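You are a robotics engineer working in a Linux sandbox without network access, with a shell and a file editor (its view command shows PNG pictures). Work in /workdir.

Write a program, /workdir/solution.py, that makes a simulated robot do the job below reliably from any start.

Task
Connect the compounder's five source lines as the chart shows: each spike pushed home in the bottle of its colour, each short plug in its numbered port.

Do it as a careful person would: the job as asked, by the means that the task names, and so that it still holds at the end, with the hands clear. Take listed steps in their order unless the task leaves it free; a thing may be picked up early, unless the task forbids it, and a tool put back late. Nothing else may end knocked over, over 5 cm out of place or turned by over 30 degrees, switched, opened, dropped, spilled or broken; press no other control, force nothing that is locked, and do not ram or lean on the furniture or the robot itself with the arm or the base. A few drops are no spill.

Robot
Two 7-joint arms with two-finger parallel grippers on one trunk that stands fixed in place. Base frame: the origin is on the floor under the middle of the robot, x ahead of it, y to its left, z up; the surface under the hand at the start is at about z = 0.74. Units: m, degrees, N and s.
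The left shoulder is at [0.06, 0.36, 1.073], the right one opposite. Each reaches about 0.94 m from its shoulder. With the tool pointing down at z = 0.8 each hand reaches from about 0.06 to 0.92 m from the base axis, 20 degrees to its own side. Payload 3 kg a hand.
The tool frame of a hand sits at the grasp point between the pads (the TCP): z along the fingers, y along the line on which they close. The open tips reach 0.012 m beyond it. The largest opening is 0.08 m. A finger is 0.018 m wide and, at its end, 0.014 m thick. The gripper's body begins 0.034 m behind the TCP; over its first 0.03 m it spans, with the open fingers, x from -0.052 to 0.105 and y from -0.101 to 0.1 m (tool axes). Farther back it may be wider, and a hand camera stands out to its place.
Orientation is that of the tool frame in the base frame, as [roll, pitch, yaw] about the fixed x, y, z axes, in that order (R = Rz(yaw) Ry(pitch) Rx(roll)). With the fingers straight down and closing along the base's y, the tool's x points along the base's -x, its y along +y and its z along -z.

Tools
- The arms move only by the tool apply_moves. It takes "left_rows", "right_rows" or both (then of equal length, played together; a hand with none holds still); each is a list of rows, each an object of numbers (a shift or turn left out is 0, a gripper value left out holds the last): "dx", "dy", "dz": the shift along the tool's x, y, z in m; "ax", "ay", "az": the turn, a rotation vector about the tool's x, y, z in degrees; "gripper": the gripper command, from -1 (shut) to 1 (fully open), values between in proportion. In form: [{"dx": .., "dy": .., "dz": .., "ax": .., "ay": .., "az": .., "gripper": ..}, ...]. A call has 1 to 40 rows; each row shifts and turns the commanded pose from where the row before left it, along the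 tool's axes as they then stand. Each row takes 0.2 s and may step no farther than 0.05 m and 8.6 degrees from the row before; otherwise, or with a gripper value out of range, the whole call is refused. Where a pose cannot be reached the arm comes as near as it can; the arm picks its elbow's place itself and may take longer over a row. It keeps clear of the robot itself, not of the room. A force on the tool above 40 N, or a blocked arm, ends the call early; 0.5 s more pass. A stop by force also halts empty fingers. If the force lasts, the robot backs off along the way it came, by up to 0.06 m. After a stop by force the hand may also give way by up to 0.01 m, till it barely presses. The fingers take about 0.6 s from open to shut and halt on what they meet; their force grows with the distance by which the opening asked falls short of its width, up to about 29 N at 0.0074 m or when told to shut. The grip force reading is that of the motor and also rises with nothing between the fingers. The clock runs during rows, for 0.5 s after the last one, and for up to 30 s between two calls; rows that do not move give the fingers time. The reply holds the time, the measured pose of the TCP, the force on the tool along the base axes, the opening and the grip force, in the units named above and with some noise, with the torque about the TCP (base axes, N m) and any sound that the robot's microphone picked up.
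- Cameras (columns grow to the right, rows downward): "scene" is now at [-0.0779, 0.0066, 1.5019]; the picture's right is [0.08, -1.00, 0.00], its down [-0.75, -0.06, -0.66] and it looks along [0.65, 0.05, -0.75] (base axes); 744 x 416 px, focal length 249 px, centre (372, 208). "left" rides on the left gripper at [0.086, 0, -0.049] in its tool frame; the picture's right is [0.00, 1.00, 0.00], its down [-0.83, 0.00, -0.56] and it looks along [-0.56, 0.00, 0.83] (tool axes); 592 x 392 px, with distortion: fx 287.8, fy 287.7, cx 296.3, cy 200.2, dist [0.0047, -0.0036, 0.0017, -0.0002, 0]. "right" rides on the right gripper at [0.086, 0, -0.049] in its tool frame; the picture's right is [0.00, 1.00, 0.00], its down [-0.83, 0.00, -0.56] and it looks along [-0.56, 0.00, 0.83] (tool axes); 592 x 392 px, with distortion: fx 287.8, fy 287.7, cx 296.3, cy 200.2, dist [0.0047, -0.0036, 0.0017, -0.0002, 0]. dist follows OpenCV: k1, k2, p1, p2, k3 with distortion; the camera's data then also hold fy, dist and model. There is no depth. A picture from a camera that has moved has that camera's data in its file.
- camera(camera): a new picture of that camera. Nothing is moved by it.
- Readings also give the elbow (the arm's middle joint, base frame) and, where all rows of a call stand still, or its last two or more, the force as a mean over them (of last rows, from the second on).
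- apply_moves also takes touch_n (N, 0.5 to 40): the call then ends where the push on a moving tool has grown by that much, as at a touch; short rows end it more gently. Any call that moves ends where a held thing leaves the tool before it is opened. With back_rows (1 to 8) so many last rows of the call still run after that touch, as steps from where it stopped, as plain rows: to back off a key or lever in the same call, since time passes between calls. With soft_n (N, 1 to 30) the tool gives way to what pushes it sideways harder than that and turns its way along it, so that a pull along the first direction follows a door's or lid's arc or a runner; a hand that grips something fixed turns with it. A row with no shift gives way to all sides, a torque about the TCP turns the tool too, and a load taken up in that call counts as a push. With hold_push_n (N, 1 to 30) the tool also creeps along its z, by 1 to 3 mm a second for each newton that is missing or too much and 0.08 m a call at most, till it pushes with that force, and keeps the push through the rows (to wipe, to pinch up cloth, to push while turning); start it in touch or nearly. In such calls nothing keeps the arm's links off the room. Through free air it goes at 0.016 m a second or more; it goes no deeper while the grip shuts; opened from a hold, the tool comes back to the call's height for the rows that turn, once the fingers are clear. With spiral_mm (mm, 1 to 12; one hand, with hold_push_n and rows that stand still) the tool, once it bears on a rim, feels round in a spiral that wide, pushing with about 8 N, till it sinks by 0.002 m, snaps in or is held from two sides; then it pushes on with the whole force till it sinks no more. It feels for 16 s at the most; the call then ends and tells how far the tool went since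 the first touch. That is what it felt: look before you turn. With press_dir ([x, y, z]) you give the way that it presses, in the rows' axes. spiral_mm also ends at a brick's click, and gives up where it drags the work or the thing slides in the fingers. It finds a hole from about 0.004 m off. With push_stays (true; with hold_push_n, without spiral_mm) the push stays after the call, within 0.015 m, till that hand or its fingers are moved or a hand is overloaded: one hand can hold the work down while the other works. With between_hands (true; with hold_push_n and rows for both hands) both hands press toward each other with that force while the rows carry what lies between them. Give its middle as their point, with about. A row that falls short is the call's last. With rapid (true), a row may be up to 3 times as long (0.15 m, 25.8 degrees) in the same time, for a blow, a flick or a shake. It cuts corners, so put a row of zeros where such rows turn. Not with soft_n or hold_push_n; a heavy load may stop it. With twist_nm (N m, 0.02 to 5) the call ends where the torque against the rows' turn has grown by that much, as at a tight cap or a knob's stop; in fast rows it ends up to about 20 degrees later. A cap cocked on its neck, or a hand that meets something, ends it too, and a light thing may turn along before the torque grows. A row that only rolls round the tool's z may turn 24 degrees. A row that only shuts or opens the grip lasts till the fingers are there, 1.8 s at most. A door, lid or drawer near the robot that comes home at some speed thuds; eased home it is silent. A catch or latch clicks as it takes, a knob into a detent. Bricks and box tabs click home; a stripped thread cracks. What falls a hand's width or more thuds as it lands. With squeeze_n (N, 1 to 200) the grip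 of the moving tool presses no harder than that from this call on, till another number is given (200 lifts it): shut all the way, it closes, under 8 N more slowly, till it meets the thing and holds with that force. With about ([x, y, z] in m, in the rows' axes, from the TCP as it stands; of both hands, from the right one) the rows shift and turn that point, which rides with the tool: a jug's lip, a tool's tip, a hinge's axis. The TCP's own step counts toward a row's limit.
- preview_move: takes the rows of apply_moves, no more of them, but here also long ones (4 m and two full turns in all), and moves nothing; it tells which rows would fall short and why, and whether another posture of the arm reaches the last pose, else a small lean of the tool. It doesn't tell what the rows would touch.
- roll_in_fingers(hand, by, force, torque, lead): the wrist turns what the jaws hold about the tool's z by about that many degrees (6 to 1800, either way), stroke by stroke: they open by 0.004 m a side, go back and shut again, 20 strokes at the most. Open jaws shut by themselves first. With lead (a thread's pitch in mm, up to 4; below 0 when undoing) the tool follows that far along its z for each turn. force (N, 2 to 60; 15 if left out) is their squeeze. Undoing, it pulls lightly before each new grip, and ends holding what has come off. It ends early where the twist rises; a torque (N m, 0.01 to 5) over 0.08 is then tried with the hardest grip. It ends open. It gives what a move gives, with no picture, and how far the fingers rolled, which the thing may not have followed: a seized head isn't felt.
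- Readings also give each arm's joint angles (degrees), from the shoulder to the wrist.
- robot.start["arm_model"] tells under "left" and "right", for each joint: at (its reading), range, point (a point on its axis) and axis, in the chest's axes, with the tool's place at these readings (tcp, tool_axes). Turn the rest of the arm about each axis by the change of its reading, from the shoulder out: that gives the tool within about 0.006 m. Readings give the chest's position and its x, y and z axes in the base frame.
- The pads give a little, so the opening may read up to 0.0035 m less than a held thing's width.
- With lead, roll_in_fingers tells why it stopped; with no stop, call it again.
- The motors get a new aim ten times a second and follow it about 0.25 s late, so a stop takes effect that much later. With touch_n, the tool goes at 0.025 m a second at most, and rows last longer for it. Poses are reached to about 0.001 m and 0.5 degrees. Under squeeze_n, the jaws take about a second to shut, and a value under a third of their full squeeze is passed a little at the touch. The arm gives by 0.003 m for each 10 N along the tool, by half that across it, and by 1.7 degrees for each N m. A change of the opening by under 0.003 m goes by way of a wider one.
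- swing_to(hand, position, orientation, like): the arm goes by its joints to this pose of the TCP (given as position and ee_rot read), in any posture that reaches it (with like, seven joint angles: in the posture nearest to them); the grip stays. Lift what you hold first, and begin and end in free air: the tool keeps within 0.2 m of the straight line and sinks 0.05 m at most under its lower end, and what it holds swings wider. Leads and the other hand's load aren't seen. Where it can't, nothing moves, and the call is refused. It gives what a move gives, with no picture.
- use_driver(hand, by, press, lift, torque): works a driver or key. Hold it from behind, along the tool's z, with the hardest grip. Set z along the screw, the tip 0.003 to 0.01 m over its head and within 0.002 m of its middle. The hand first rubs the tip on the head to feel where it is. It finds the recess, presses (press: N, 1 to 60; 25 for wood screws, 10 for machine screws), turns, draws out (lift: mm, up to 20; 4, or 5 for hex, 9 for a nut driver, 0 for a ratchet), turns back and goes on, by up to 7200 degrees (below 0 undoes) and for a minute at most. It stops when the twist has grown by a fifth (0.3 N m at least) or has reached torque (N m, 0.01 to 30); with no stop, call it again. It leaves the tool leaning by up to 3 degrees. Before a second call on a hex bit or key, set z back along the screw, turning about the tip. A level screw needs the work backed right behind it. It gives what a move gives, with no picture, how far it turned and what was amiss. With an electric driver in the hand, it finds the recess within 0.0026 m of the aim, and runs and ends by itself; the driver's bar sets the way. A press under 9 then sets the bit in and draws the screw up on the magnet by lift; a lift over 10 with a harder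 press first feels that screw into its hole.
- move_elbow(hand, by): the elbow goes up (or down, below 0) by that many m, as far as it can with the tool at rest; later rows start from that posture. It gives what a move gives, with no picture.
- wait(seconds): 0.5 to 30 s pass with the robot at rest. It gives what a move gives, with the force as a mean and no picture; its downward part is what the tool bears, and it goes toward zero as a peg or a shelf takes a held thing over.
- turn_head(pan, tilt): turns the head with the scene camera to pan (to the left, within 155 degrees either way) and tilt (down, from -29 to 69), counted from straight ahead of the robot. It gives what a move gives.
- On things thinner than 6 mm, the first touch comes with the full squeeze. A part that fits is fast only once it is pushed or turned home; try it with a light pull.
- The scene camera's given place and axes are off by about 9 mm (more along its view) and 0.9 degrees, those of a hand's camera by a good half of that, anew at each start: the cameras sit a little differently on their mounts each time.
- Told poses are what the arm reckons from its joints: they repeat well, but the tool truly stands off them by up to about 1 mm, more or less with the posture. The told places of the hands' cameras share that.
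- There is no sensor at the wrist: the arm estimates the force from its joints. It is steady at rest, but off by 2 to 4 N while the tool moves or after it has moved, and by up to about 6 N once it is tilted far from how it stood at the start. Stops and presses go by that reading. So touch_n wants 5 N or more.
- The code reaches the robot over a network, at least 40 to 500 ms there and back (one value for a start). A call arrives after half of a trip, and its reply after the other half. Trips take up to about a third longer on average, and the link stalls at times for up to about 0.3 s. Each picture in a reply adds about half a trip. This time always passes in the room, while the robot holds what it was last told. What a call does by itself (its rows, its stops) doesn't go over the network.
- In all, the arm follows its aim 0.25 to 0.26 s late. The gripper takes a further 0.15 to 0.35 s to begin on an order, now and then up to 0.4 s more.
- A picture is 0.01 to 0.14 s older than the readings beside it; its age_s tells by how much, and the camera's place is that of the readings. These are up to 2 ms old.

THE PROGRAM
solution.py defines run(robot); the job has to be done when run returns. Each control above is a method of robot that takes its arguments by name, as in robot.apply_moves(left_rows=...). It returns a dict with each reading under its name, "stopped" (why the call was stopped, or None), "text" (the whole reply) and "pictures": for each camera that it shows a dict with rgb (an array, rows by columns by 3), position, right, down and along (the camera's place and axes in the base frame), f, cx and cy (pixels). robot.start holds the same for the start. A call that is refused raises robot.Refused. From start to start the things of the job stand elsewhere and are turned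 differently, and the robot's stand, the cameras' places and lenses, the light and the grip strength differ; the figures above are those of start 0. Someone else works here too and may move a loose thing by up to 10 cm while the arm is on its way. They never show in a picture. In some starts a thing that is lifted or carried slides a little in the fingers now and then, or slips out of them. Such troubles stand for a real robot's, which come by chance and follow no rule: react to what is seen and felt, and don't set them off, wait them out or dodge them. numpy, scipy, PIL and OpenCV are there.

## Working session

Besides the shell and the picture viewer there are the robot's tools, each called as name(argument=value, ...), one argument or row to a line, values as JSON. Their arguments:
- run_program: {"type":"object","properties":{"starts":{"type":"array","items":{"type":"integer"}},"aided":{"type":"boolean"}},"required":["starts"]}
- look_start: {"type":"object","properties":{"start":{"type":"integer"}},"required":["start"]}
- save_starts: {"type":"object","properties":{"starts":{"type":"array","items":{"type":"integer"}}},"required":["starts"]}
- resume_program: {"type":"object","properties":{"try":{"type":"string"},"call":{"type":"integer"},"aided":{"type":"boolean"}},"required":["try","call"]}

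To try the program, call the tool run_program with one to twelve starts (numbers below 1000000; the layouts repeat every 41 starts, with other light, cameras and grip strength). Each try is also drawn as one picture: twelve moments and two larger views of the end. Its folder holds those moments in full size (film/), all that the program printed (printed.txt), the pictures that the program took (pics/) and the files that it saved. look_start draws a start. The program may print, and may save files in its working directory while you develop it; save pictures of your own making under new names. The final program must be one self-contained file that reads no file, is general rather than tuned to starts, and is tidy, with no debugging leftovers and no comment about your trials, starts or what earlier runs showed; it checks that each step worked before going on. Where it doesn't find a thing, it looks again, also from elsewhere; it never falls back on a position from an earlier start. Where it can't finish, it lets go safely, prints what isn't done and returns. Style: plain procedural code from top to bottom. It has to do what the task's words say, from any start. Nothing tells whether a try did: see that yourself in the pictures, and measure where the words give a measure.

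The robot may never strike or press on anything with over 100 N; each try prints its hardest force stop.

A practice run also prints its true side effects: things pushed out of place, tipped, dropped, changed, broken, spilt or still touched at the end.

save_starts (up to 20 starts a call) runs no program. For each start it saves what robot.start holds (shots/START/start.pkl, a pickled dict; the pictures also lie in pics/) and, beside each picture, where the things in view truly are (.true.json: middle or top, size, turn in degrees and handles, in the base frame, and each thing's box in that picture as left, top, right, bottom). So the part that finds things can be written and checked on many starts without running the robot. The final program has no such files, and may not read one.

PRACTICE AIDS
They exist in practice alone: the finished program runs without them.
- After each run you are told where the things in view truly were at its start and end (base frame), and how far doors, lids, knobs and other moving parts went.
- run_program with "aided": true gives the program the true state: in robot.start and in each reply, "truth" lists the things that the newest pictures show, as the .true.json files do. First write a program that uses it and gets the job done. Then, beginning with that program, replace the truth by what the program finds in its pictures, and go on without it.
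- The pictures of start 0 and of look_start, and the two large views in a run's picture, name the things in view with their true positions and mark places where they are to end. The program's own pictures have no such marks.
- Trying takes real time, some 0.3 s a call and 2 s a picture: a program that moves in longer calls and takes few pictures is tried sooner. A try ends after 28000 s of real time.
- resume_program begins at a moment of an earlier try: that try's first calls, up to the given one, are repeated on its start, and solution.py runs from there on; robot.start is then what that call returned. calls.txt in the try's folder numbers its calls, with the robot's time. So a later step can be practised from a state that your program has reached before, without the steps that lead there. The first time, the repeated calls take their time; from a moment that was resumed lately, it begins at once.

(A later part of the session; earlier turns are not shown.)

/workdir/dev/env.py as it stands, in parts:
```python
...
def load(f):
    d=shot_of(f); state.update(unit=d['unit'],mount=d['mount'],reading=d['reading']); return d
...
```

```bash
cd /workdir && cat src/f_work.py src/z_main.py; cat dev/dbg.py dev/build.sh dev/lg.sh dev/sh.py dev/env.py
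```

```text
# ---------------------------------------------------------------- picking up and putting down

def pick_up(colour, part, plan):
    """Close a hand on a connector or the cable, after a close look has borne the plan out. Gives the grasp."""
    grasp = plan()
    for _ in range(4):
        if grasp is None:
            break
        hand, point, yaw, width = grasp
        use(hand)
        state["last_place"] = point
        if level_distance(pose(hand)[0], point) > 0.03 or angle_between(heading(hand), yaw) > 20.0:
            rise(hand, HOVER_Z)
            fly(hand, at_height(point, HOVER_Z), yaw, width=width)
        move(hand, at_height(point, LOOK_Z), tool(yaw), step=0.03)
        absorb(hand, take(hand))
        read_map()
        grasp = plan()
        if grasp and grasp[0] == hand and level_distance(grasp[1], point) < 0.015 and angle_between(grasp[2], yaw) < 20.0:
            close_on(colour, part, *grasp)
            return grasp
    raise Setback(f"the {colour} {part} cannot be taken where it lies now")


def close_on(colour, part, hand, point, yaw, width):
    """Go down to the table with the fingers round a part and close them."""
    move(hand, at_height(point, GRASP_Z + 0.05), tool(yaw), step=0.03, width=width)
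    move(hand, at_height(point, GRASP_Z + 0.022), tool(yaw), step=0.015)
    slide(hand, at_height(point, GRASP_Z), tool(yaw), step=0.004, touch_n=8.0)
    if part == "cable":
        slide(hand, at_height(point, GRASP_Z - 0.004), step=0.001, touch_n=6.0)
        slide(hand, pose(hand)[0] + 0.0005 * UP)
    if pose(hand)[0][2] > GRASP_Z + 0.0015:
        raise Setback(f"a finger came down on something beside the {colour} {part}")
    grip(hand, 0.0)
    low, high = (0.001, 0.005) if part == "cable" else (WIDTH[part] - 0.0055, WIDTH[part] + 0.0015)
    if not low < opening(hand) < high:
        raise Setback(f"the fingers did not close on the {colour} {part}")
    state["held"] = (colour, opening(hand))
    state["laid"][colour] = max(state["laid"].values()) + 1


def check_hold(hand):
    colour, width = state["held"]
    if opening(hand) < max(width - 0.003, 0.0008):
        raise Setback(f"the {colour} line slipped out of the fingers")


def let_go(hand, width=0.03):
    grip(hand, width)
    state["held"] = None


def hoist(hand, overhead, yaw):
    """Lift a line till it hangs free, and take it round the compounder's front to a point overhead."""
    position = pose(hand)[0]
    move(hand, position + 0.08 * UP)
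    inward = toward(shoulder_bearing(hand, position) + 180.0)
    tops = at_height(position + np.arange(0.0, 0.4, 0.03)[:, None] * inward, overhead[2])
    top = tops[within_reach(hand, tops, heading(hand)).argmax()]
    fly(hand, top, heading(hand), step=0.035)
    front = on_unit(-0.12, np.array([-1.0, 1.0]) * UNIT_HALF_WIDTH, 0.0)[:, 0].min()
    if top[0] > front and on_map(state["room"], np.linspace(top, overhead, 20)).min() < 0.1:
        fly(hand, np.array([front, top[1], top[2]]), heading(hand), step=0.03)
    fly(hand, overhead, yaw, step=0.03)
    keep(state["robot"].wait(seconds=1.0))
    check_hold(hand)


def shift_line(colour, kind):
    """Pinch a line's cable and lay it out afresh, so that this end can be picked up."""
    hand, point, _, _ = pick_up(colour, "cable", lambda: cable_grasp(colour))
    hang, tether = (float(np.squeeze(length)) for length in hanging_lengths(colour, point))
    forget(colour)
    overhead, finish, yaw = cable_lane(hand, colour, kind, hang, tether)
    if anchor_of(colour) is None:
        hoist(hand, overhead, yaw)
    else:
        inward = toward(bearing(anchor_of(colour) - point))
        move(hand, pose(hand)[0] + 0.08 * UP + 0.03 * inward)
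        fly(hand, overhead, yaw, step=0.025)
    move(hand, at_height(overhead, TABLE + hang - 0.035), step=0.025)
    move(hand, at_height(finish, GRASP_Z + 0.04), step=0.025)
    move(hand, at_height(finish, GRASP_Z + 0.016), step=0.012)
    let_go(hand)
    survey(hand, at_height((overhead + finish) / 2, TABLE))


# ---------------------------------------------------------------- seating

def push_home(hand, colour, kind, home):
    """Feel for the hole with the held connector and push till it snaps."""
    check_hold(hand)
    since = len(state["sounds"])
    press = dict(hold_push_n=18.0, press_dir=[-1.0, 0.0, 0.0])

    def short():
        position, orientation = pose(hand)
        return (position - home) @ orientation[:, 0]
    send(hand, [{}] * 3, spiral_mm=4.0, **press)
    for _ in range(3):
        if heard("snap", since) or short() > 0.6 * (TIP[kind] - HOME[kind]):
            break
        send(hand, [{}] * 5, **press)
    log("push", colour, kind, "short", round(short(), 4), state["sounds"][since:])
    if not heard("snap", since):
        raise Setback(f"the {colour} {kind} did not snap home")
    state["seated"].add((colour, kind))
    let_go(hand)


def seat_plug(colour):
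    """Pick up a plug, lay the rest of its line out in front of the compounder, and push it into its port."""
    hand, _, _, _ = pick_up(colour, "plug", lambda: connector_grasp(colour, "plug"))
    above_axis = (pose(hand)[0][2] - AXIS_Z["plug"]) * UP
    forget(colour)
    yaw = state["unit"][2]

    def before_port(distance):
        return port_of(colour, distance + GRIP_BACK["plug"]) + above_axis
    overhead = before_port(0.2)
    if anchor_of(colour) is None:
        overhead, lane_yaw = spike_lane(hand, colour)
        hoist(hand, overhead, lane_yaw)
        move(hand, overhead - 0.09 * UP)
    else:
        rise(hand, LOOK_Z)
    fly(hand, before_port(0.05) + 0.05 * UP, yaw, step=0.025)
    move(hand, before_port(0.042), tool(yaw))
    slide(hand, before_port(TIP["plug"] + 0.0045), tool(yaw), step=0.004, touch_n=10.0)
    push_home(hand, colour, "plug", before_port(HOME["plug"]))
    slide(hand, pose(hand)[0] + 0.05 * UP)
    survey(hand, at_height(0.75 * overhead + 0.25 * port_of(colour), TABLE))


def seat_spike(colour):
    """Pick up a spike, turn the hand level so that it points down, and push it into its bottle."""
    hand, point, _, _ = pick_up(colour, "spike", lambda: connector_grasp(colour, "spike"))
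    yaw, angles, _ = state["level"][hand, colour]
    ahead, level = toward(yaw), level_tool(yaw)
    cap = cap_of(colour) - (pose(hand)[0][2] - AXIS_Z["spike"]) * ahead
    forget(colour)
    inward = toward(bearing(turning_point(colour) - point))
    move(hand, pose(hand)[0] + 0.04 * UP + 0.01 * inward)
    move(hand, pose(hand)[0] + 0.07 * UP + 0.06 * inward, step=0.03)
    fly(hand, turning_point(colour), state["unit"][2], step=0.035)
    change_posture(hand, turning_point(colour), level, angles, stages=3)
    check_hold(hand)
    move(hand, cap - 0.05 * ahead + 0.075 * UP, level)
    move(hand, cap + 0.06 * UP, level)
    slide(hand, cap + (TIP["spike"] + 0.003) * UP, level, step=0.004, touch_n=10.0)
    push_home(hand, colour, "spike", cap + HOME["spike"] * UP)
    leave_bottle(hand, colour)


def leave_bottle(hand, colour):
    """Draw a level hand back from the bottles and turn its fingers down again."""
    position, orientation = pose(hand)
    if in_frame(state["unit"], position)[0] > 0.0:
        slide(hand, position - 0.035 * orientation[:, 2], step=0.015)
    place, yaw = turning_point(colour), state["unit"][2]
    if not state["held"]:
        place = place + 0.05 * UP
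    slide(hand, place)
    angles = inverse(hand, place, tool(yaw), DOWN_POSTURE)[0][0]
    change_posture(hand, place, tool(yaw), angles, stages=3 if state["held"] else 1)


def tidy_up(colour):
    """After a setback: bring the working hand back to pointing down, empty and above the table."""
    hand = state["hand"]
    if state["held"] and opening(hand) < 0.0008:
        state["held"] = None
    position, orientation = pose(hand)
    if state["held"] and in_frame(state["unit"], position)[0] > -0.05 and on_map(state["room"], position) < 0.05:
        slide(hand, position + 0.03 * orientation[:, 0], step=0.01)
    elif not state["held"] and opening(hand) < 0.02:
        let_go(hand, max(0.024, opening(hand) + 0.01))
    if orientation[2, 2] > -0.8:
        leave_bottle(hand, colour)
    if state["held"]:
        rise(hand, GRASP_Z + 0.08)
        spot = resting_place(hand, colour)
        fly(hand, at_height(spot, GRASP_Z + 0.08), heading(hand), step=0.025)
        move(hand, at_height(spot, GRASP_Z + 0.025))
        slide(hand, at_height(spot, GRASP_Z + 0.003), step=0.004, touch_n=8.0)
        let_go(hand)
        state["last_place"] = spot
    rise(hand, HOVER_Z)


# ---------------------------------------------------------------- the job

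def begin(robot):
    start = robot.start
    state.update(robot=robot, reading=start, sounds=[], model=start["arm_model"], lens={},
                 chest=np.array(start["chest position"]), chest_axes=np.array(start["chest axes"]).T,
                 mount={camera: np.zeros(6) for camera in ("scene",) + HANDS}, units={}, hand="left",
                 seated=set(), laid=dict.fromkeys(HUES, 0), setbacks=dict.fromkeys(HUES, 0), held=None,
                 last_place=np.array([0.4, 0.0, TABLE]))
    for hand in HANDS:
        position, orientation = pose(hand)
        camera = start["pictures"][hand]
        state["lens"][hand] = (orientation.T @ (camera["position"] - position), orientation.T @ camera["along"])
    new_map()


def get_bearings():
    """Read the chart and the bottles, calibrate both hands and map the table."""
    for hand in HANDS:
        park(hand)
    state["chart"] = find_unit_and_chart()
    for hand in HANDS:
        state["bottles"] = read_bottles(calibrate(hand))
        survey_side(hand)
    find_table_edge()
    read_map()
    plan_seating()


def look_for(colour, kind):
    """Look over the table, beginning where the hand last worked, till a line shows with this end."""
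    middle = state["unit"][1]
    places = [np.array([x, middle + y, TABLE]) for x, y in ((0.4, 0.0), (0.38, 0.3), (0.68, 0.31), (0.38, -0.3),
                                                            (0.68, -0.31))]
    places.sort(key=lambda place: level_distance(place, state["last_place"]))
    for place in [at_height(state["last_place"], TABLE)] + places:
        hand = state["hand"] if abs(place[1]) < 0.15 and place[0] < 0.55 else HANDS[int(place[1] < 0.0)]
        survey(hand, place)
        line = state["lines"].get(colour)
        if line and (kind in line["ends"] or line["along"].max() > 0.7 * LINE):
            return


def open_ends():
    """The connectors that are not seated yet: plugs before spikes."""
    return [(colour, kind) for kind in ("plug", "spike") for colour in state["chart"]
            if (colour, kind) not in state["seated"]]


def next_end():
    """The open end to work on: of a line that lies on top, can be picked up as it is, and was laid last."""
    ends = open_ends()

    def cost(end):
        colour, kind = end
        if colour not in state["lines"]:
            return 2.0 + 2.0 * state["setbacks"][colour]
        covered = any(lies_under(colour, other) for other in state["lines"] if (other, kind) in ends)
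        awkward = 0.0 if connector_grasp(colour, kind) else 1.0 if cable_grasp(colour) else 5.0
        return 3.0 * covered + awkward + 0.8 * state["setbacks"][colour] - 0.01 * state["laid"][colour]
    return min((end for end in ends if end[1] == ends[0][1]), key=cost)


def work_on(colour, kind):
    if colour not in state["lines"]:
        look_for(colour, kind)
    if not connector_grasp(colour, kind):
        shift_line(colour, kind)
    elif kind == "plug":
        seat_plug(colour)
    else:
        seat_spike(colour)


def run(robot):
    begin(robot)
    get_bearings()
    for _ in range(40):
        if not open_ends():
            break
        colour, kind = next_end()
        try:
            work_on(colour, kind)
        except (Setback, robot.Refused) as setback:
            print(f"Trying again: {setback}.")
            state["setbacks"][colour] += 1
            if sum(state["setbacks"].values()) > 8:
                break
            tidy_up(colour)
            forget(colour)
            look_for(colour, kind)
    for hand in HANDS:
        park(hand)
    for colour, kind in open_ends():
        print(f"Not done: the {colour} {kind} is not seated.")


# ------------------------------------------------------------ development only
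import pickle, time, functools, traceback
np.set_printoptions(precision=4,suppress=True,linewidth=200)
LOG=open('log.txt','w',buffering=1); NSHOT=[0]; NMAP=[0]
def log(*a): print(f"[{state['reading']['t']:.0f}]",*a,file=LOG)
def take(camera):
    r=state['robot'].camera(camera=camera); shot=dict(r['pictures'][camera],camera=camera); NSHOT[0]+=1
    state['truth']=r.get('truth')
    pickle.dump(dict(shot=shot,truth=r.get('truth'),reading={k:v for k,v in state['reading'].items() if k not in('pictures','truth')},
        unit=state.get('unit'),mount=dict(state['mount']),seated=set(state['seated'])),open(f's{NSHOT[0]:03d}.pkl','wb'))
    log('   shot',NSHOT[0],camera)
    return balanced(shot)
COL=dict(red=(255,0,0),yellow=(255,220,0),green=(0,200,0),blue=(40,90,255),purple=(200,0,255))
def mapview():
    im=np.full(MAP_SHAPE+(3,),150,np.uint8); im[state['marked']]=120; im[state['room']==0]=40; im[~state['on_table']]=(110,80,60)
    for c in HUES: im[state['coloured'][c]]=np.array(COL[c])//2
    px=lambda p:(int(round((p[1]-MAP_ORIGIN[1])/CELL)),int(round((p[0]-MAP_ORIGIN[0])/CELL)))
    for c,l in state['lines'].items(): im[l['mask']]=COL[c]
    for c,l in state['lines'].items():
        for k,(p,h) in l['ends'].items(): cv2.line(im,px(p),px(p+0.04*toward(h)),(255,255,255) if k=='spike' else (0,0,0),2)
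    return im
_read_map=read_map
def read_map():
    _read_map(); cv2.imwrite(f'm{NSHOT[0]:03d}.png',mapview()[::-1,::-1,::-1])
_keep=keep
def keep(reply):
    _keep(reply)
    ex=[l for l in reply['text'].splitlines() if l.startswith('heard')]
    st=(reply["stopped"] or "").replace("; the commanded pose is now the measured one","").replace("stopped in ","")[:90]
    if (st or ex) and "as was asked" not in st and not ("sank" in st and ex): log("   !",st,ex,np.array(reply[state["hand"]+"_position"]),reply[state["hand"]+"_force"])
    return reply
def traced(name,show=False):
    f=globals()[name]
    def g(*a,**k):
        if not show: log(name,*[x for x in a if not callable(x)])
        try: r=f(*a,**k)
        except Exception as e:
            if not getattr(e,'told',0): log('  FAIL in',name,type(e).__name__,e,pose(state['hand'])[0],joints(state['hand']),opening(state['hand'])); e.told=1
            raise
        if show: log('  ',name,'->',r)
        return r
    globals()[name]=g
for n in ('seat_plug','seat_spike','shift_line','tidy_up','look_for','leave_bottle'): traced(n)
for n in ('spike_lane','cable_lane','hoist','close_on'): traced(n,True)
_close_on=close_on
def close_on(colour,part,hand,point,yaw,width):
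    o=''
    for t in state['truth'] or []:
        if t['name']==f'{colour} line {part}':
            ht=(t['yaw']+90-yaw+90)%180-90+yaw; e=point+GRIP_BACK[part]*toward(yaw)-(np.array(t['centre'])-toward(ht)*(0.004 if part=='plug' else 0.013))
            o=f"err {e@toward(ht)*1e3:.1f} {e@toward(ht+90)*1e3:.1f} {yaw-ht:.0f} z {t['centre'][2]} tilt {t.get('tilt')}"
    log('   grasp',hand,point[:2],round(yaw),round(width,3),o)
    _close_on(colour,part,hand,point,yaw,width); log('   closed',opening(hand),pose(hand)[0][2].round(4))
cd /workdir; cat src/*.py dev/dbg.py $@ > solution.py; python -m pyflakes solution.py 2>/dev/null | grep -v -e redefinition -e 'imported but'; python -m py_compile solution.py
# lg.sh run from to
grep -v -e 'hoist ->' -e 'close_on ->' -e 'as was asked' -e "sank.*snap" /workdir/runs/$1/log.txt | sed 's/; the commanded pose is now the measured one//; s/np.float64//; s/array//g' | cut -c1-220 | awk -F'[][]' -v a=${2:-0} -v b=${3:-99999} '$2>=a && $2<=b' | awk '/   shot/{printf "(%s) ",$3; next}{print}'
# sh.py run cols scale shots...   (mNN for a map)
exec(open('/workdir/dev/env.py').read())
r=sys.argv[1]; ims=[]
for a in sys.argv[4:]:
    if a[0]=='m': im=cv2.resize(cv2.imread(f'runs/{r}/m{int(a[1:]):03d}.png')[:,:,::-1],None,fx=0.66,fy=0.66,interpolation=cv2.INTER_AREA)
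    else: im=np.ascontiguousarray(pickle.load(open(f'runs/{r}/s{int(a):03d}.pkl','rb'))['shot']['rgb'])
    im=np.ascontiguousarray(im); cv2.putText(im,a,(4,16),0,0.6,(255,255,0),2); ims.append(im)
grid(ims,int(sys.argv[2]),'v/a.png',float(sys.argv[3]))
import glob,pickle,sys,time
exec(''.join(open(f).read() for f in sorted(glob.glob('/workdir/src/*.py'))))
np.set_printoptions(precision=4,suppress=True,linewidth=200)
class Rb: pass
def init(s=0):
    r=Rb(); r.start=pickle.load(open(f'/workdir/shots/{s}/start.pkl','rb')); begin(r); return r
def u8(im): return np.clip(im*125,0,255).astype(np.uint8)
def grid(ims,cols,out,scale=1):
    H=max(i.shape[0] for i in ims);W=max(i.shape[1] for i in ims)
    ims=[np.pad(i,((0,H-i.shape[0]+2),(0,W-i.shape[1]+2),(0,0))) for i in ims]
    while len(ims)%cols: ims.append(ims[0]*0)
    g=np.vstack([np.hstack(ims[i:i+cols]) for i in range(0,len(ims),cols)])
    cv2.imwrite(out,cv2.resize(g,None,fx=scale,fy=scale,interpolation=cv2.INTER_AREA)[:,:,::-1])
def shot_of(f):
    d=pickle.load(open(f,'rb')); d['shot']=balanced(d['shot']); return d
DEBUG=[]
def load(f):
    d=shot_of(f); state.update(unit=d['unit'],mount=d['mount'],reading=d['reading']); return d
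COL=dict(red=(255,0,0),yellow=(255,220,0),green=(0,200,0),blue=(40,90,255),purple=(200,0,255))
def mapview():
    im=np.full(MAP_SHAPE+(3,),150,np.uint8); im[state['marked']]=120; im[state['room']==0]=40; im[~state['on_table']]=(110,80,60)
    for c in HUES: im[state['coloured'][c]]=np.array(COL[c])//2
    px=lambda p:(int(round((p[1]-MAP_ORIGIN[1])/CELL)),int(round((p[0]-MAP_ORIGIN[0])/CELL)))
    for c,l in state['lines'].items():
        im[l['mask']]=COL[c]
    for c,l in state['lines'].items():
        for k,(p,h) in l['ends'].items(): cv2.line(im,px(p),px(p+0.04*toward(h)),(255,255,255) if k=='spike' else (0,0,0),2)
    return im
def survey_offline(s):
    fs=sorted(glob.glob(f'/workdir/runs/017_start{s}/s*.pkl')); new_map(); T={}
    for i in (7,6,14,13):
        d=load(fs[i]); absorb(d['shot']['camera'],d['shot']); T.update({t['name']:t for t in d['truth']})
    find_table_edge(); read_map(); return T
LAY=(0,1,2,4,5,6,9,10,16,17,18,19)
```

View /workdir/start0/pics/000_scene.png

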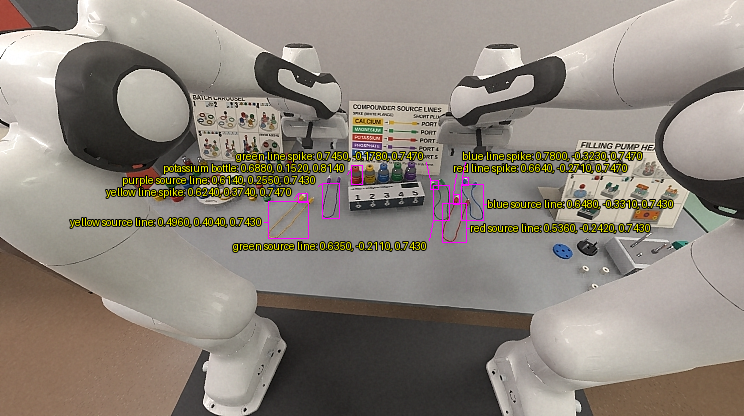

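```bash
cd /workdir && ls runs | tail -20; ls runs/018_start0 | head -20; sh dev/lg.sh 018_start0
```

```text
017_start0
017_start1
017_start10
017_start16
017_start17
017_start18
017_start19
017_start2
017_start4
017_start5
017_start6
017_start9
018_start0
018_start19
018_start2
018_start5
019_start1
019_start10
019_start18
019_start2
calls.txt
film
film.png
log.txt
m007.png
m008.png
m014.png
m015.png
m016.png
m017.png
m018.png
m019.png
m020.png
m021.png
m022.png
m023.png
m024.png
m025.png
m026.png
m027.png
(1) (2) (3) (4) (5) (6) (7) (8) (9) (10) (11) (12) (13) (14) (15) [64] seat_plug yellow
(16) [78]    grasp left [0.5962 0.3382] -24 0.023 err -2.3 -0.5 -0 z 0.746 tilt 90
[85]    closed 0.0137 0.7533
[85]    spike_lane -> (([0.378 , 0.3016, 1.22  ]), (-50.695693635896475))
[108] push yellow plug short -0.0003 ['heard: snap']
(17) [114] shift_line green plug
(18) [126]    grasp right [ 0.5469 -0.1928] 60 0.025 
[136]    closed 0.0025 0.7526
[136]    cable_lane -> (([ 0.436 , -0.348 ,  1.0843]), ([ 0.633 , -0.4617,  0.743 ]), (60.0))
(19) [159] seat_plug green
(20) [166]    grasp right [ 0.435  -0.3819] 124 0.023 err -0.1 -0.1 0 z 0.747 tilt 92
[174]    closed 0.0138 0.7535
[174]    spike_lane -> (([ 0.3753, -0.1555,  1.22  ]), (53.98053347854951))
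[197] push green plug short -0.0009 ['heard: snap']
(21) [204] seat_plug blue
(22) [210]    grasp right [ 0.7508 -0.3576] -28 0.023 err -0.0 0.1 0 z 0.746 tilt 90
[218]    closed 0.0137 0.7539
[218]    spike_lane -> (([ 0.3509, -0.1445,  1.22  ]), (11.090656137996229))
[242] push blue plug short -0.0004 ['heard: snap']
(23) [248] seat_plug red
(24) [253]    grasp right [ 0.6385 -0.3085] -16 0.023 err 0.0 0.6 -0 z 0.746 tilt 90
[260]    closed 0.0137 0.7539
[260]    spike_lane -> (([ 0.5745, -0.2883,  1.22  ]), (95.30704853603022))
[285] push red plug short -0.0001 ['heard: snap']
(25) [291] shift_line purple plug
(26) [304]    grasp left [0.5223 0.2481] 285 0.022 
[316]    closed 0.0029 0.7519
[316]    cable_lane -> (([0.46 , 0.3  , 1.065]), ([0.672, 0.3  , 0.743]), (270.0))
(27) [339] seat_plug purple
(28) [348]    grasp left [0.4706 0.258 ] 180 0.023 err 2.4 -1.0 0 z 0.747 tilt 90
[356]    closed 0.0137 0.7542
[356]    spike_lane -> (([0.4569, 0.2198, 1.22  ]), (-69.57972681807311))
[380] push purple plug short -0.0024 ['heard: snap']
(29) [387] shift_line purple spike
(30) [393]    grasp left [0.3795 0.2155] 300 0.022 
[403]    closed 0.0027 0.7519
[403]    cable_lane -> (([0.46  , 0.276 , 0.8854]), ([0.46  , 0.2076, 0.743 ]), (0.0))
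(31) [418] shift_line yellow spike
(32) [435]    grasp right [0.3612 0.3063] 255 0.022 
[445]    closed 0.0027 0.7525
[445]    cable_lane -> (([0.364 , 0.372 , 0.8739]), ([0.3344, 0.3208, 0.743 ]), (-30.0))
(33) [466] seat_spike yellow
(34) [471]    grasp right [0.4238 0.3408] 24 0.025 err -0.3 0.2 0 z 0.747 tilt 90
[478]    closed 0.0156 0.753
[501] push yellow spike short 0.0004 ['heard: snap']
[502] leave_bottle right yellow
[511] seat_spike red
(35) [517]    grasp right [ 0.4751 -0.3649] -102 0.025 err -0.3 -0.4 -0 z 0.747 tilt 90
[524]    closed 0.0158 0.7533
[547] push red spike short 0.0001 ['heard: snap']
[549] leave_bottle right red
[558] shift_line blue spike
(36) [571]    grasp left [ 0.3426 -0.1934] 0 0.022 
[581]    closed 0.0025 0.7516
[581]    cable_lane -> (([ 0.46  , -0.276 ,  0.8911]), ([ 0.4964, -0.2129,  0.743 ]), (330.0))
(37) [596] seat_spike blue
(38) [606]    grasp left [ 0.453  -0.1682] 110 0.025 err 1.4 1.0 0 z 0.747 tilt 90
[614]    closed 0.0158 0.7537
[640] push blue spike short 0.0002 ['heard: snap']
[642] leave_bottle left blue
[650] seat_spike green
(39) [656]    grasp left [ 0.3771 -0.2148] -116 0.025 err -0.6 -2.3 0 z 0.747 tilt 90
[663]    closed 0.0156 0.7542
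[686] push green spike short -0.0005 ['heard: snap']
[687] leave_bottle left green
[695] shift_line purple spike
[695]   FAIL in shift_line Setback the purple cable cannot be taken where it lies now [ 0.4687 -0.0036  1.0099] [ 32.7   3.8   9.  123.5  -0.6  52.7  52.6] 0.0295
[695] tidy_up purple
[695] look_for purple spike
(40) (41) (42) (43) (44) [723] seat_spike purple
(45) [732]    grasp left [0.38   0.1937] -170 0.025 err 1.5 -1.7 0 z 0.748 tilt 90
[738]    closed 0.0158 0.7532
[764] push purple spike short -0.0012 ['heard: snap']
[765] leave_bottle left purple
```

View /workdir/runs/018_start0/film.png

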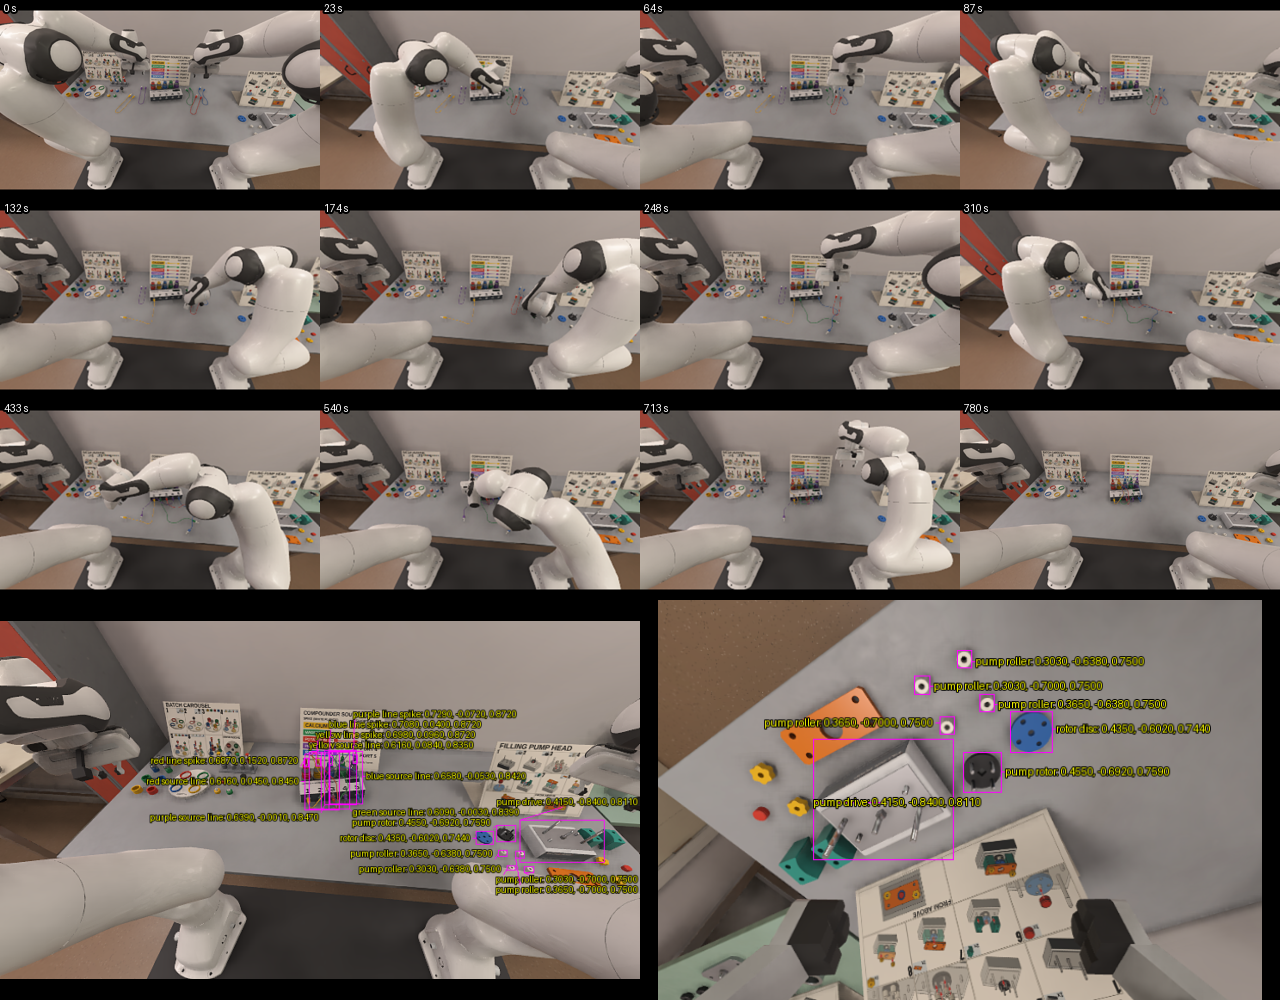

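```bash
cd /workdir && python dev/sh.py 018_start0 3 0.9 m15 m21 m25 m29 m33 m44 && cat runs/018_start0/printed.txt | tail; ls runs/018_start0/film; python - <<'E'
import pickle
d=pickle.load(open('runs/018_start0/s045.pkl','rb'))
for t in d['truth']: print({k:v for k,v in t.items() if k!='box'})
E
```

```text
Trying again: the purple cable cannot be taken where it lies now.
00_0s.png
01_23s.png
02_64s.png
03_87s.png
04_132s.png
05_174s.png
06_248s.png
07_310s.png
08_433s.png
09_540s.png
10_713s.png
11_780s.png
{'name': 'red source line', 'centre': [0.616, 0.045, 0.845], 'corners': [[0.513, -0.004, 0.775], [0.521, -0.008, 0.791], [0.688, 0.15, 0.923], [0.687, 0.152, 0.904]], 'top_z': 0.93}
{'name': 'red line spike', 'centre': [0.687, 0.152, 0.872], 'size': [0.017, 0.015, 0.052], 'yaw': 99.0, 'tilt': 0, 'foot_top_z': [0.846, 0.898]}
{'name': 'red line plug', 'centre': [0.578, 0.016, 0.771], 'size': [0.015, 0.013, 0.035], 'yaw': -79.0, 'tilt': 90, 'foot_top_z': [0.765, 0.778]}
{'name': 'yellow source line', 'centre': [0.616, 0.127, 0.836], 'corners': [[0.511, 0.116, 0.771], [0.511, 0.096, 0.788], [0.699, 0.097, 0.918], [0.705, 0.126, 0.91]], 'top_z': 0.926}
{'name': 'yellow line spike', 'centre': [0.698, 0.096, 0.872], 'size': [0.017, 0.015, 0.052], 'yaw': 101.0, 'tilt': 0, 'foot_top_z': [0.846, 0.898]}
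{'name': 'blue source line', 'centre': [0.658, -0.053, 0.842], 'corners': [[0.548, -0.11, 0.781], [0.548, -0.111, 0.786], [0.727, 0.034, 0.905], [0.72, 0.045, 0.924]], 'top_z': 0.925}
{'name': 'blue line plug', 'centre': [0.599, -0.096, 0.771], 'size': [0.015, 0.013, 0.035], 'yaw': -80.0, 'tilt': 90, 'foot_top_z': [0.765, 0.778]}
{'name': 'green source line', 'centre': [0.606, -0.005, 0.843], 'corners': [[0.512, 0.014, 0.788], [0.719, -0.016, 0.904], [0.719, -0.016, 0.904], [0.526, 0.062, 0.774]], 'top_z': 0.929}
{'name': 'green line spike', 'centre': [0.718, -0.016, 0.872], 'size': [0.017, 0.015, 0.052], 'yaw': -82.0, 'tilt': 0, 'foot_top_z': [0.846, 0.898]}
{'name': 'green line plug', 'centre': [0.568, 0.072, 0.771], 'size': [0.015, 0.013, 0.035], 'yaw': 100.0, 'tilt': 90, 'foot_top_z': [0.765, 0.778]}
{'name': 'purple source line', 'centre': [0.515, 0.103, 0.767], 'corners': [[0.401, 0.195, 0.748], [0.546, -0.044, 0.773], [0.565, -0.044, 0.771], [0.452, 0.203, 0.755]], 'top_z': 0.784}
{'name': 'purple line spike', 'centre': [0.369, 0.19, 0.748], 'size': [0.017, 0.015, 0.052], 'yaw': -80.0, 'tilt': 90, 'foot_top_z': [0.74, 0.755]}
{'name': 'purple line plug', 'centre': [0.588, -0.04, 0.771], 'size': [0.015, 0.013, 0.035], 'yaw': 99.0, 'tilt': 90, 'foot_top_z': [0.765, 0.778]}
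{'name': 'potassium bottle', 'centre': [0.688, 0.152, 0.814], 'size': [0.044, 0.044, 0.104], 'yaw': -80.0, 'tilt': 0, 'foot_top_z': [0.762, 0.866]}
{'name': 'nutrition compounder', 'centre': [0.665, 0.032, 0.771], 'size': [0.3, 0.16, 0.062], 'yaw': -80.0, 'tilt': 0, 'foot_top_z': [0.74, 0.802]}
{'name': 'calcium bottle', 'centre': [0.698, 0.096, 0.814], 'size': [0.044, 0.044, 0.104], 'yaw': -79.0, 'tilt': 0, 'foot_top_z': [0.762, 0.866]}
```

View /workdir/v/a.png

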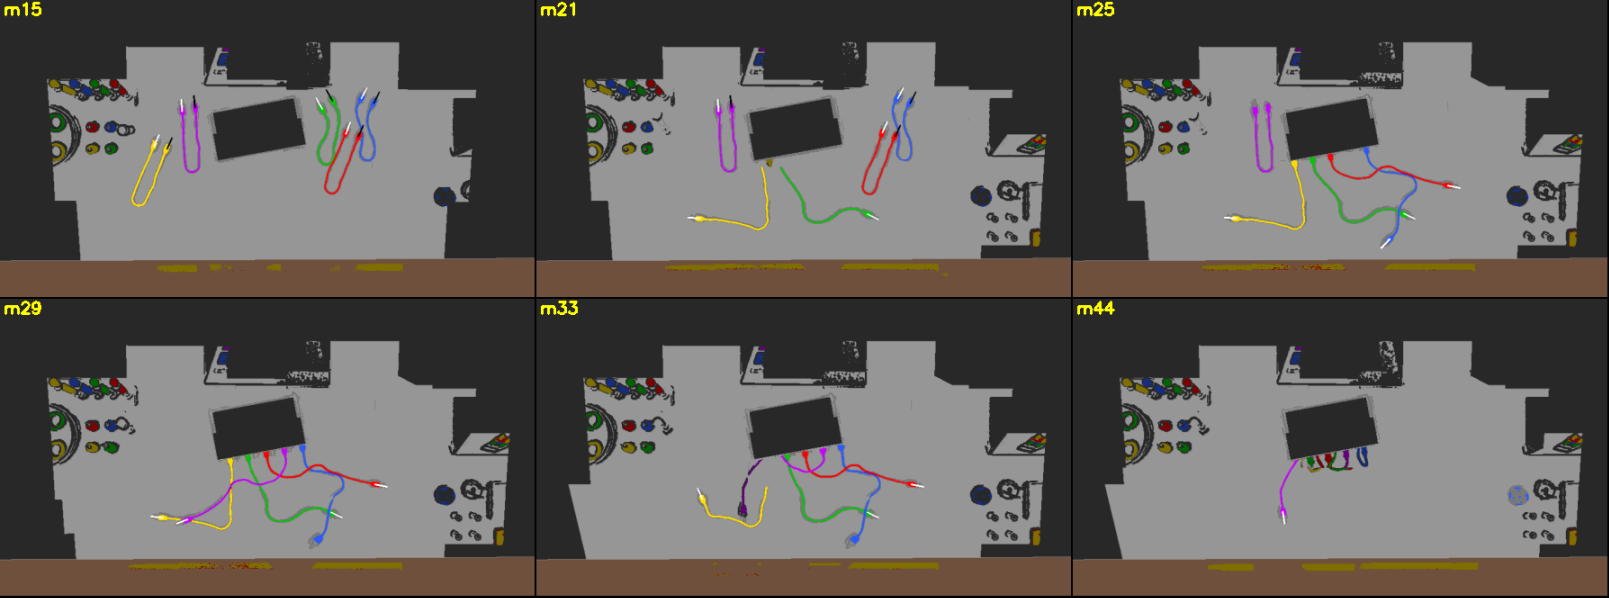

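```bash
cd /workdir && cat dev/e13.py; grep -n -i -e refus -e FAIL runs/018_start5/log.txt | cut -c1-420 | head; tail -5 runs/018_start5/printed.txt | cut -c1-400; grep -n swing runs/018_start5/calls.txt | cut -c1-330 | head -8; python - <<'E'
import pickle
d=pickle.load(open('shots/0/start.pkl','rb'))
print(d['arm_model']['left']['range'], d['arm_model']['left']['axis'], d['arm_model']['left']['point'],d['arm_model']['left']['at'])
E
```

```text
def where(colour,tag,ref):
    for cam in ('scene',state['hand']):
        t=[t for t in state['robot'].camera(camera=cam)['truth'] if t['name']==colour+' line spike']
        if t: log('    spike',tag,np.array(t[0]['centre']),'in lane frame',np.round(in_frame(ref,np.array(t[0]['centre'])),3),t[0].get('yaw'),t[0].get('tilt')); return
    log('    spike',tag,'unseen')
def seat_plug(colour):
    hand, _, _, _ = pick_up(colour, "plug", lambda: connector_grasp(colour, "plug"))
    above_axis = (pose(hand)[0][2] - AXIS_Z["plug"]) * UP
    forget(colour)
    yaw = state["unit"][2]
    def before_port(distance):
        return port_of(colour, distance + GRIP_BACK["plug"]) + above_axis
    overhead, lane_yaw = spike_lane(hand, colour)
    hoist(hand, overhead, lane_yaw); ref=(*(overhead-0.06*toward(lane_yaw))[:2],lane_yaw); log(colour,'lane',lane_yaw-yaw,level_distance(overhead,port_of(colour)))
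    for i in range(3): where(colour,'hang',ref)
    move(hand, overhead - 0.09 * UP); where(colour,'down',ref)
    a,b=pose(hand)[0],before_port(0.05) + 0.05 * UP
    for s in (1/3,2/3,1):
        fly(hand, a+s*(b-a), lane_yaw+s*(yaw-lane_yaw), step=0.025); where(colour,f'sweep{s:.1f}',ref)
    move(hand, before_port(0.042), tool(yaw))
    slide(hand, before_port(TIP["plug"] + 0.0045), tool(yaw), step=0.004, touch_n=10.0)
    push_home(hand, colour, "plug", before_port(HOME["plug"]))
    slide(hand, pose(hand)[0] + 0.05 * UP)
    survey(hand, at_height(0.75 * overhead + 0.25 * port_of(colour), TABLE)); where(colour,'end',ref)
def open_ends():
    return [(c,'plug') for c in state['chart'] if (c,'plug') not in state['seated']] if len(state['seated'])<3 else []
106:[480]   FAIL in seat_spike Refused it found no way there; nothing moved [0.5185 0.0282 0.9606] [-78.7 -25.3 119.9 122.2   8.5  35.7  11. ] 0.0157
108:[480]   FAIL in tidy_up Refused row 1 steps farther than a row can; nothing moved [0.5185 0.0282 0.9606] [-78.7 -25.3 119.9 122.2   8.5  35.7  11. ] 0.0157
    return self._answer()
           ~~~~~~~~~~~~^^
Refused: row 1 steps farther than a row can; nothing moved
223:223 428.5 s swing_to
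224:224 430.3 s swing_to
225:225 432.3 s swing_to
233:233 451.1 s swing_to
246:246 480.2 s swing_to
[[-164.0, 164.0], [-99.0, 99.0], [-164.0, 164.0], [6.0, 174.0], [-164.0, 164.0], [-33.0, 179.0], [-209.0, 119.0]] [[0.0, 0.0, -1.0], [0.1183, 0.993, 0.0], [-0.0438, 0.0052, -0.999], [0.1997, 0.9798, -0.0036], [-0.8075, 0.1667, 0.5658], [0.2017, 0.9794, -0.0007], [0.0024, 0.0002, 1.0]] [[0.06, 0.36, 0.0], [0.06, 0.36, 0.0], [0.0738, 0.3584, 0.3157], [0.1546, 0.3419, 0.3121], [0.5105, 0.2688, 0.1628], [0.5105, 0.2688, 0.1628], [0.5964, 0.251, 0.0556]] [6.79, 2.53, 4.73, 121.94, -0.21, 55.68, 11.73]
```

```bash
cd /workdir && python - <<'E'
import pickle,glob,numpy as np
np.set_printoptions(precision=2,suppress=True,linewidth=200)
for run in ('018_start5','018_start0','018_start19'):
  print(run)
  for f in sorted(glob.glob(f'runs/{run}/s*.pkl')):
    d=pickle.load(open(f,'rb')); h=d['shot']['camera']
    if h=='scene': continue
    r=d['reading']; p=np.array(r[h+'_position']); j=np.array(r[h+'_joint angles'])
    if abs(j[2])>35: print(f[-7:-4],round(r['t']),h,p,round(np.hypot(p[0]-.06,abs(p[1]-(.36 if h=='left' else -.36))),2),j.round(),np.array(r[h+'_elbow']))
E
sh dev/lg.sh 018_start5 150 480 | cut -c1-150 | grep -v closed
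```

```text
018_start5
020 160 right [ 0.41 -0.36  0.87] 0.35 [  33.  -10.  -37.  166.  -16.   23. -173.] [ 0.1  -0.39  1.4 ]
021 196 right [ 0.51 -0.17  1.05] 0.49 [-14.  10.  35. 108.   5.  91.  21.] [ 0.19 -0.34  1.37]
023 240 right [0.45 0.08 1.05] 0.59 [-89. -39. 114.  88.  46. 104.  21.] [ 0.13 -0.14  1.3 ]
028 335 right [ 0.56 -0.49  0.87] 0.52 [-59.  21.  43. 133. -26.  35.  64.] [ 0.2  -0.48  1.35]
029 363 right [ 0.49 -0.52  1.05] 0.45 [-59.   4.  43. 115. -10.  91. -12.] [ 0.15 -0.4   1.38]
030 368 right [ 0.57 -0.5   0.86] 0.53 [-57.  21.  39. 132. -23.  34. -32.] [ 0.2  -0.47  1.34]
031 402 right [ 0.51 -0.37  1.05] 0.45 [-104.  -22.   95.  114.   16.   95.  -17.] [ 0.17 -0.26  1.36]
033 464 right [0.33 0.17 0.86] 0.59 [-56. -56. 111. 113.  62.  61. -84.] [-0.03 -0.09  1.23]
018_start0
012 53 right [ 0.55 -0.03  0.89] 0.6 [ -3.  24.  36. 124. -23.  28.  -2.] [ 0.25 -0.32  1.33]
028 348 left [0.47 0.26 0.87] 0.42 [  59.    4.  -43.  152.    6.   25. -171.] [0.15 0.32 1.38]
038 606 left [ 0.45 -0.17  0.87] 0.66 [   9.   50.   52.   99.  -46.   56. -168.] [0.32 0.25 1.24]
045 732 left [0.38 0.19 0.87] 0.36 [  69.   -7.  -44.  163.  -12.   23. -134.] [0.12 0.36 1.39]
018_start19
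017 98 left [0.48 0.08 1.05] 0.5 [ 84.  20. -63. 106.  26.  96.  14.] [0.15 0.23 1.36]
024 234 left [0.57 0.29 0.86] 0.52 [ 109.  -79.  -94.  127.  -83.   80. -125.] [0.24 0.63 1.13]
025 265 left [0.48 0.25 1.05] 0.44 [108. -38. -85. 118. -21.  95.  38.] [0.2  0.51 1.33]
026 270 left [0.49 0.35 0.87] 0.43 [ 106.  -13. -109.  150.  -26.   28.   96.] [0.16 0.43 1.38]
027 306 left [ 0.48 -0.21  1.05] 0.71 [ 60.  60. -42.  35.  55. 116.  43.] [0.26 0.12 1.18]
040 602 left [ 0.38 -0.31  0.87] 0.74 [102.  69. -62.  73.  60.  72. -65.] [0.07 0.04 1.15]
066 906 right [ 0.4  -0.31  1.05] 0.35 [ 51. -20. -41. 135.  -6.  89.  17.] [ 0.07 -0.43  1.39]
068 922 right [ 0.7  -0.32  1.05] 0.64 [ 27.  51. -46.  53.  29. 116. -10.] [ 0.34 -0.29  1.23]
069 925 right [0.48 0.01 1.05] 0.56 [ 74.  25. -47.  94.  31.  98.  22.] [ 0.17 -0.2   1.34]
070 926 right [ 0.42 -0.01  1.05] 0.5 [ 85.  12. -51. 110.  25.  90.  26.] [ 0.13 -0.25  1.37]
072 940 right [ 0.4  -0.31  1.05] 0.34 [ 75. -34. -60. 135. -16.  93.  29.] [ 0.09 -0.52  1.36]
074 957 right [ 0.7  -0.32  1.05] 0.64 [ 155.  -58. -117.   51.  -38.  120.   22.] [ 0.35 -0.42  1.21]
075 961 right [0.48 0.01 1.05] 0.56 [ 156.  -47. -100.   96.  -21.   93.   61.] [ 0.31 -0.39  1.28]
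076 963 right [ 0.42 -0.01  1.05] 0.5 [145. -43. -92. 110. -18.  87.  63.] [ 0.29 -0.42  1.3 ]
078 978 right [ 0.4  -0.31  1.05] 0.34 [ 92. -58. -69. 133. -31. 103.  48.] [ 0.15 -0.61  1.26]
080 993 right [ 0.7  -0.32  1.05] 0.64 [ 152.  -65. -102.   51.  -51.  124.   26.] [ 0.36 -0.43  1.19]
081 996 right [0.48 0.01 1.05] 0.56 [156. -63. -90.  93. -35. 100.  71.] [ 0.35 -0.4   1.22]
082 998 right [ 0.42 -0.01  1.05] 0.51 [146. -63. -84. 108. -34.  95.  76.] [ 0.34 -0.45  1.22]
084 1012 right [ 0.4  -0.31  1.05] 0.35 [ 91. -57. -69. 133. -31. 102.  48.] [ 0.14 -0.61  1.27]
086 1026 right [ 0.7  -0.32  1.05] 0.64 [ 153.  -66. -102.   50.  -50.  125.   26.] [ 0.36 -0.42  1.19]
087 1029 right [0.48 0.01 1.05] 0.56 [156. -62. -90.  93. -34.  99.  70.] [ 0.35 -0.4   1.22]
088 1031 right [ 0.42 -0.01  1.05] 0.51 [146. -62. -84. 108. -33.  94.  75.] [ 0.33 -0.45  1.23]
090 1046 right [ 0.4  -0.31  1.05] 0.34 [ 91. -58. -69. 133. -31. 103.  49.] [ 0.14 -0.61  1.26]
092 1063 right [ 0.7  -0.32  1.05] 0.64 [ 153.  -66. -102.   49.  -51.  125.   26.] [ 0.36 -0.42  1.19]
093 1066 right [0.48 0.01 1.05] 0.56 [155. -63. -90.  94. -35. 100.  71.] [ 0.35 -0.4   1.21]
094 1068 right [ 0.42 -0.01  1.05] 0.5 [146. -63. -84. 108. -34.  95.  76.] [ 0.34 -0.45  1.22]
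096 1087 right [ 0.4  -0.31  1.05] 0.34 [ 91. -60. -69. 133. -32. 103.  49.] [ 0.14 -0.62  1.26]
098 1104 right [ 0.7  -0.32  1.05] 0.64 [ 152.  -66. -101.   50.  -52.  125.   27.] [ 0.36 -0.43  1.19]
099 1107 right [0.48 0.01 1.05] 0.56 [155. -64. -89.  94. -36. 100.  71.] [ 0.35 -0.4   1.21]
100 1109 right [ 0.42 -0.01  1.05] 0.5 [146. -64. -83. 108. -34.  95.  76.] [ 0.34 -0.45  1.22]
102 1125 right [ 0.4  -0.31  1.05] 0.35 [ 90. -56. -69. 133. -30. 102.  47.] [ 0.14 -0.6   1.27]
104 1140 right [ 0.7  -0.32  1.05] 0.64 [ 152.  -65. -103.   51.  -50.  124.   26.] [ 0.36 -0.42  1.19]
105 1143 right [0.48 0.01 1.05] 0.56 [155. -61. -91.  94. -34.  99.  70.] [ 0.35 -0.4   1.22]
106 1145 right [ 0.42 -0.01  1.05] 0.5 [146. -61. -84. 108. -32.  94.  74.] [ 0.33 -0.44  1.23]
108 1161 right [ 0.4  -0.31  1.05] 0.34 [ 91. -57. -69. 132. -31. 103.  48.] [ 0.14 -0.61  1.27]
110 1177 right [ 0.7  -0.32  1.05] 0.64 [ 153.  -65. -103.   50.  -50.  124.   26.] [ 0.36 -0.42  1.19]
111 1181 right [0.48 0.01 1.05] 0.56 [155. -63. -90.  94. -34.  99.  70.] [ 0.35 -0.41  1.22]
112 1184 right [ 0.42 -0.01  1.05] 0.51 [146. -62. -84. 108. -33.  94.  75.] [ 0.34 -0.44  1.23]
114 1199 right [ 0.4  -0.31  1.05] 0.34 [ 92. -59. -69. 133. -31. 103.  49.] [ 0.14 -0.61  1.26]
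116 1214 right [ 0.7  -0.32  1.05] 0.64 [ 152.  -66. -102.   50.  -51.  125.   26.] [ 0.36 -0.42  1.19]
117 1217 right [0.48 0.01 1.05] 0.56 [156. -63. -90.  94. -35. 100.  71.] [ 0.35 -0.4   1.22]
118 1219 right [ 0.42 -0.01  1.05] 0.51 [146. -63. -84. 108. -34.  95.  76.] [ 0.34 -0.45  1.22]
120 1233 right [ 0.4  -0.31  1.05] 0.34 [ 92. -60. -69. 133. -32. 104.  50.] [ 0.14 -0.62  1.26]
122 1249 right [ 0.7  -0.32  1.05] 0.64 [ 152.  -65. -102.   50.  -50.  125.   26.] [ 0.36 -0.42  1.19]
123 1252 right [0.48 0.01 1.05] 0.56 [155. -62. -90.  94. -35.  99.  71.] [ 0.35 -0.4   1.22]
124 1254 right [ 0.42 -0.01  1.05] 0.51 [146. -62. -84. 109. -33.  94.  75.] [ 0.33 -0.45  1.23]
126 1271 right [ 0.4  -0.31  1.05] 0.34 [ 91. -59. -69. 133. -32. 103.  49.] [ 0.14 -0.61  1.26]
128 1288 right [ 0.7  -0.32  1.05] 0.64 [ 152.  -66. -102.   51.  -51.  124.   27.] [ 0.36 -0.43  1.19]
129 1292 right [0.48 0.01 1.05] 0.56 [155. -64. -89.  93. -35. 100.  71.] [ 0.35 -0.4   1.22]
130 1293 right [ 0.42 -0.01  1.05] 0.51 [146. -63. -84. 108. -34.  95.  76.] [ 0.34 -0.45  1.22]
132 1309 right [ 0.4  -0.31  1.05] 0.34 [ 91. -58. -69. 133. -31. 102.  48.] [ 0.14 -0.61  1.27]
134 1326 right [ 0.7  -0.32  1.05] 0.64 [ 153.  -65. -103.   50.  -50.  124.   26.] [ 0.36 -0.42  1.19]
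135 1330 right [0.48 0.01 1.05] 0.56 [155. -63. -90.  94. -35.  99.  71.] [ 0.35 -0.4   1.22]
136 1331 right [ 0.42 -0.01  1.05] 0.5 [146. -62. -84. 108. -33.  94.  76.] [ 0.33 -0.45  1.23]
138 1349 right [ 0.4  -0.31  1.05] 0.34 [ 91. -59. -69. 133. -32. 103.  49.] [ 0.14 -0.61  1.26]
140 1366 right [ 0.7  -0.32  1.05] 0.64 [ 152.  -66. -102.   50.  -51.  125.   26.] [ 0.36 -0.42  1.19]
(19) [151] seat_plug green
(20) [160]    grasp right [ 0.4068 -0.3568] -176 0.023 err 0.2 0.3 0 z 0.747 tilt 90
[167]    spike_lane -> (([ 0.4442, -0.2254,  1.22  ]), (57.55063185665239))
[190] push green plug short -0.002 ['heard: snap']
(21) [196] seat_plug red
(22) [201]    grasp right [ 0.6395 -0.3977] 26 0.023 err -1.4 0.1 -0 z 0.746 tilt 90
[208]    spike_lane -> (([0.3639, 0.1199, 1.22  ]), (-36.98376460010995))
[234] push red plug short 0.0003 ['heard: snap']
(23) [240] shift_line purple plug
(24) [252]    grasp left [0.5114 0.0848] 300 0.022 
[261]    cable_lane -> (([0.46  , 0.108 , 1.0624]), ([0.46  , 0.3179, 0.743 ]), (360.0))
(25) [279] seat_plug purple
(26) [286]    grasp left [0.5104 0.1223] -88 0.023 err 0.6 -1.4 0 z 0.747 tilt 90
[292]    spike_lane -> (([ 0.361 , -0.2844,  1.22  ]), (41.35772357084198))
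[317] push purple plug short -0.0015 ['heard: snap']
(27) [323] shift_line blue plug
(28) [335]    grasp right [ 0.565  -0.4837] 285 0.022 
[344]    cable_lane -> (([ 0.556 , -0.468 ,  1.0609]), ([ 0.3752, -0.5724,  0.743 ]), (-60.0))
(29) [363] seat_plug blue
(30) [368]    grasp right [ 0.5668 -0.5042] 32 0.023 err -1.4 0.1 0 z 0.746 tilt 90
[374]    spike_lane -> (([ 0.4564, -0.4356,  1.22  ]), (70.1684306621312))
[396] push blue plug short -0.0006 ['heard: snap']
(31) [402] seat_spike purple
(32) [414]    grasp left [ 0.3276 -0.3308] -110 0.025 err 1.3 -0.6 0 z 0.747 tilt 90
[442] push purple spike short -0.0009 ['heard: snap']
[443] leave_bottle left purple
[451] seat_spike red
(33) [464]    grasp right [0.3339 0.1703] 110 0.025 err -0.3 0.5 0 z 0.747 tilt 90
[480]   FAIL in seat_spike Refused it found no way there; nothing moved [0.5185 0.0282 0.9606] [-78.7 -25.3 119.9 122.2   8.5  35.7  11. ] 0.0157
[480] tidy_up red
[480]   FAIL in tidy_up Refused row 1 steps farther than a row can; nothing moved [0.5185 0.0282 0.9606] [-78.7 -25.3 119.9 122.2   8.5  35.7  11. ] 0
```

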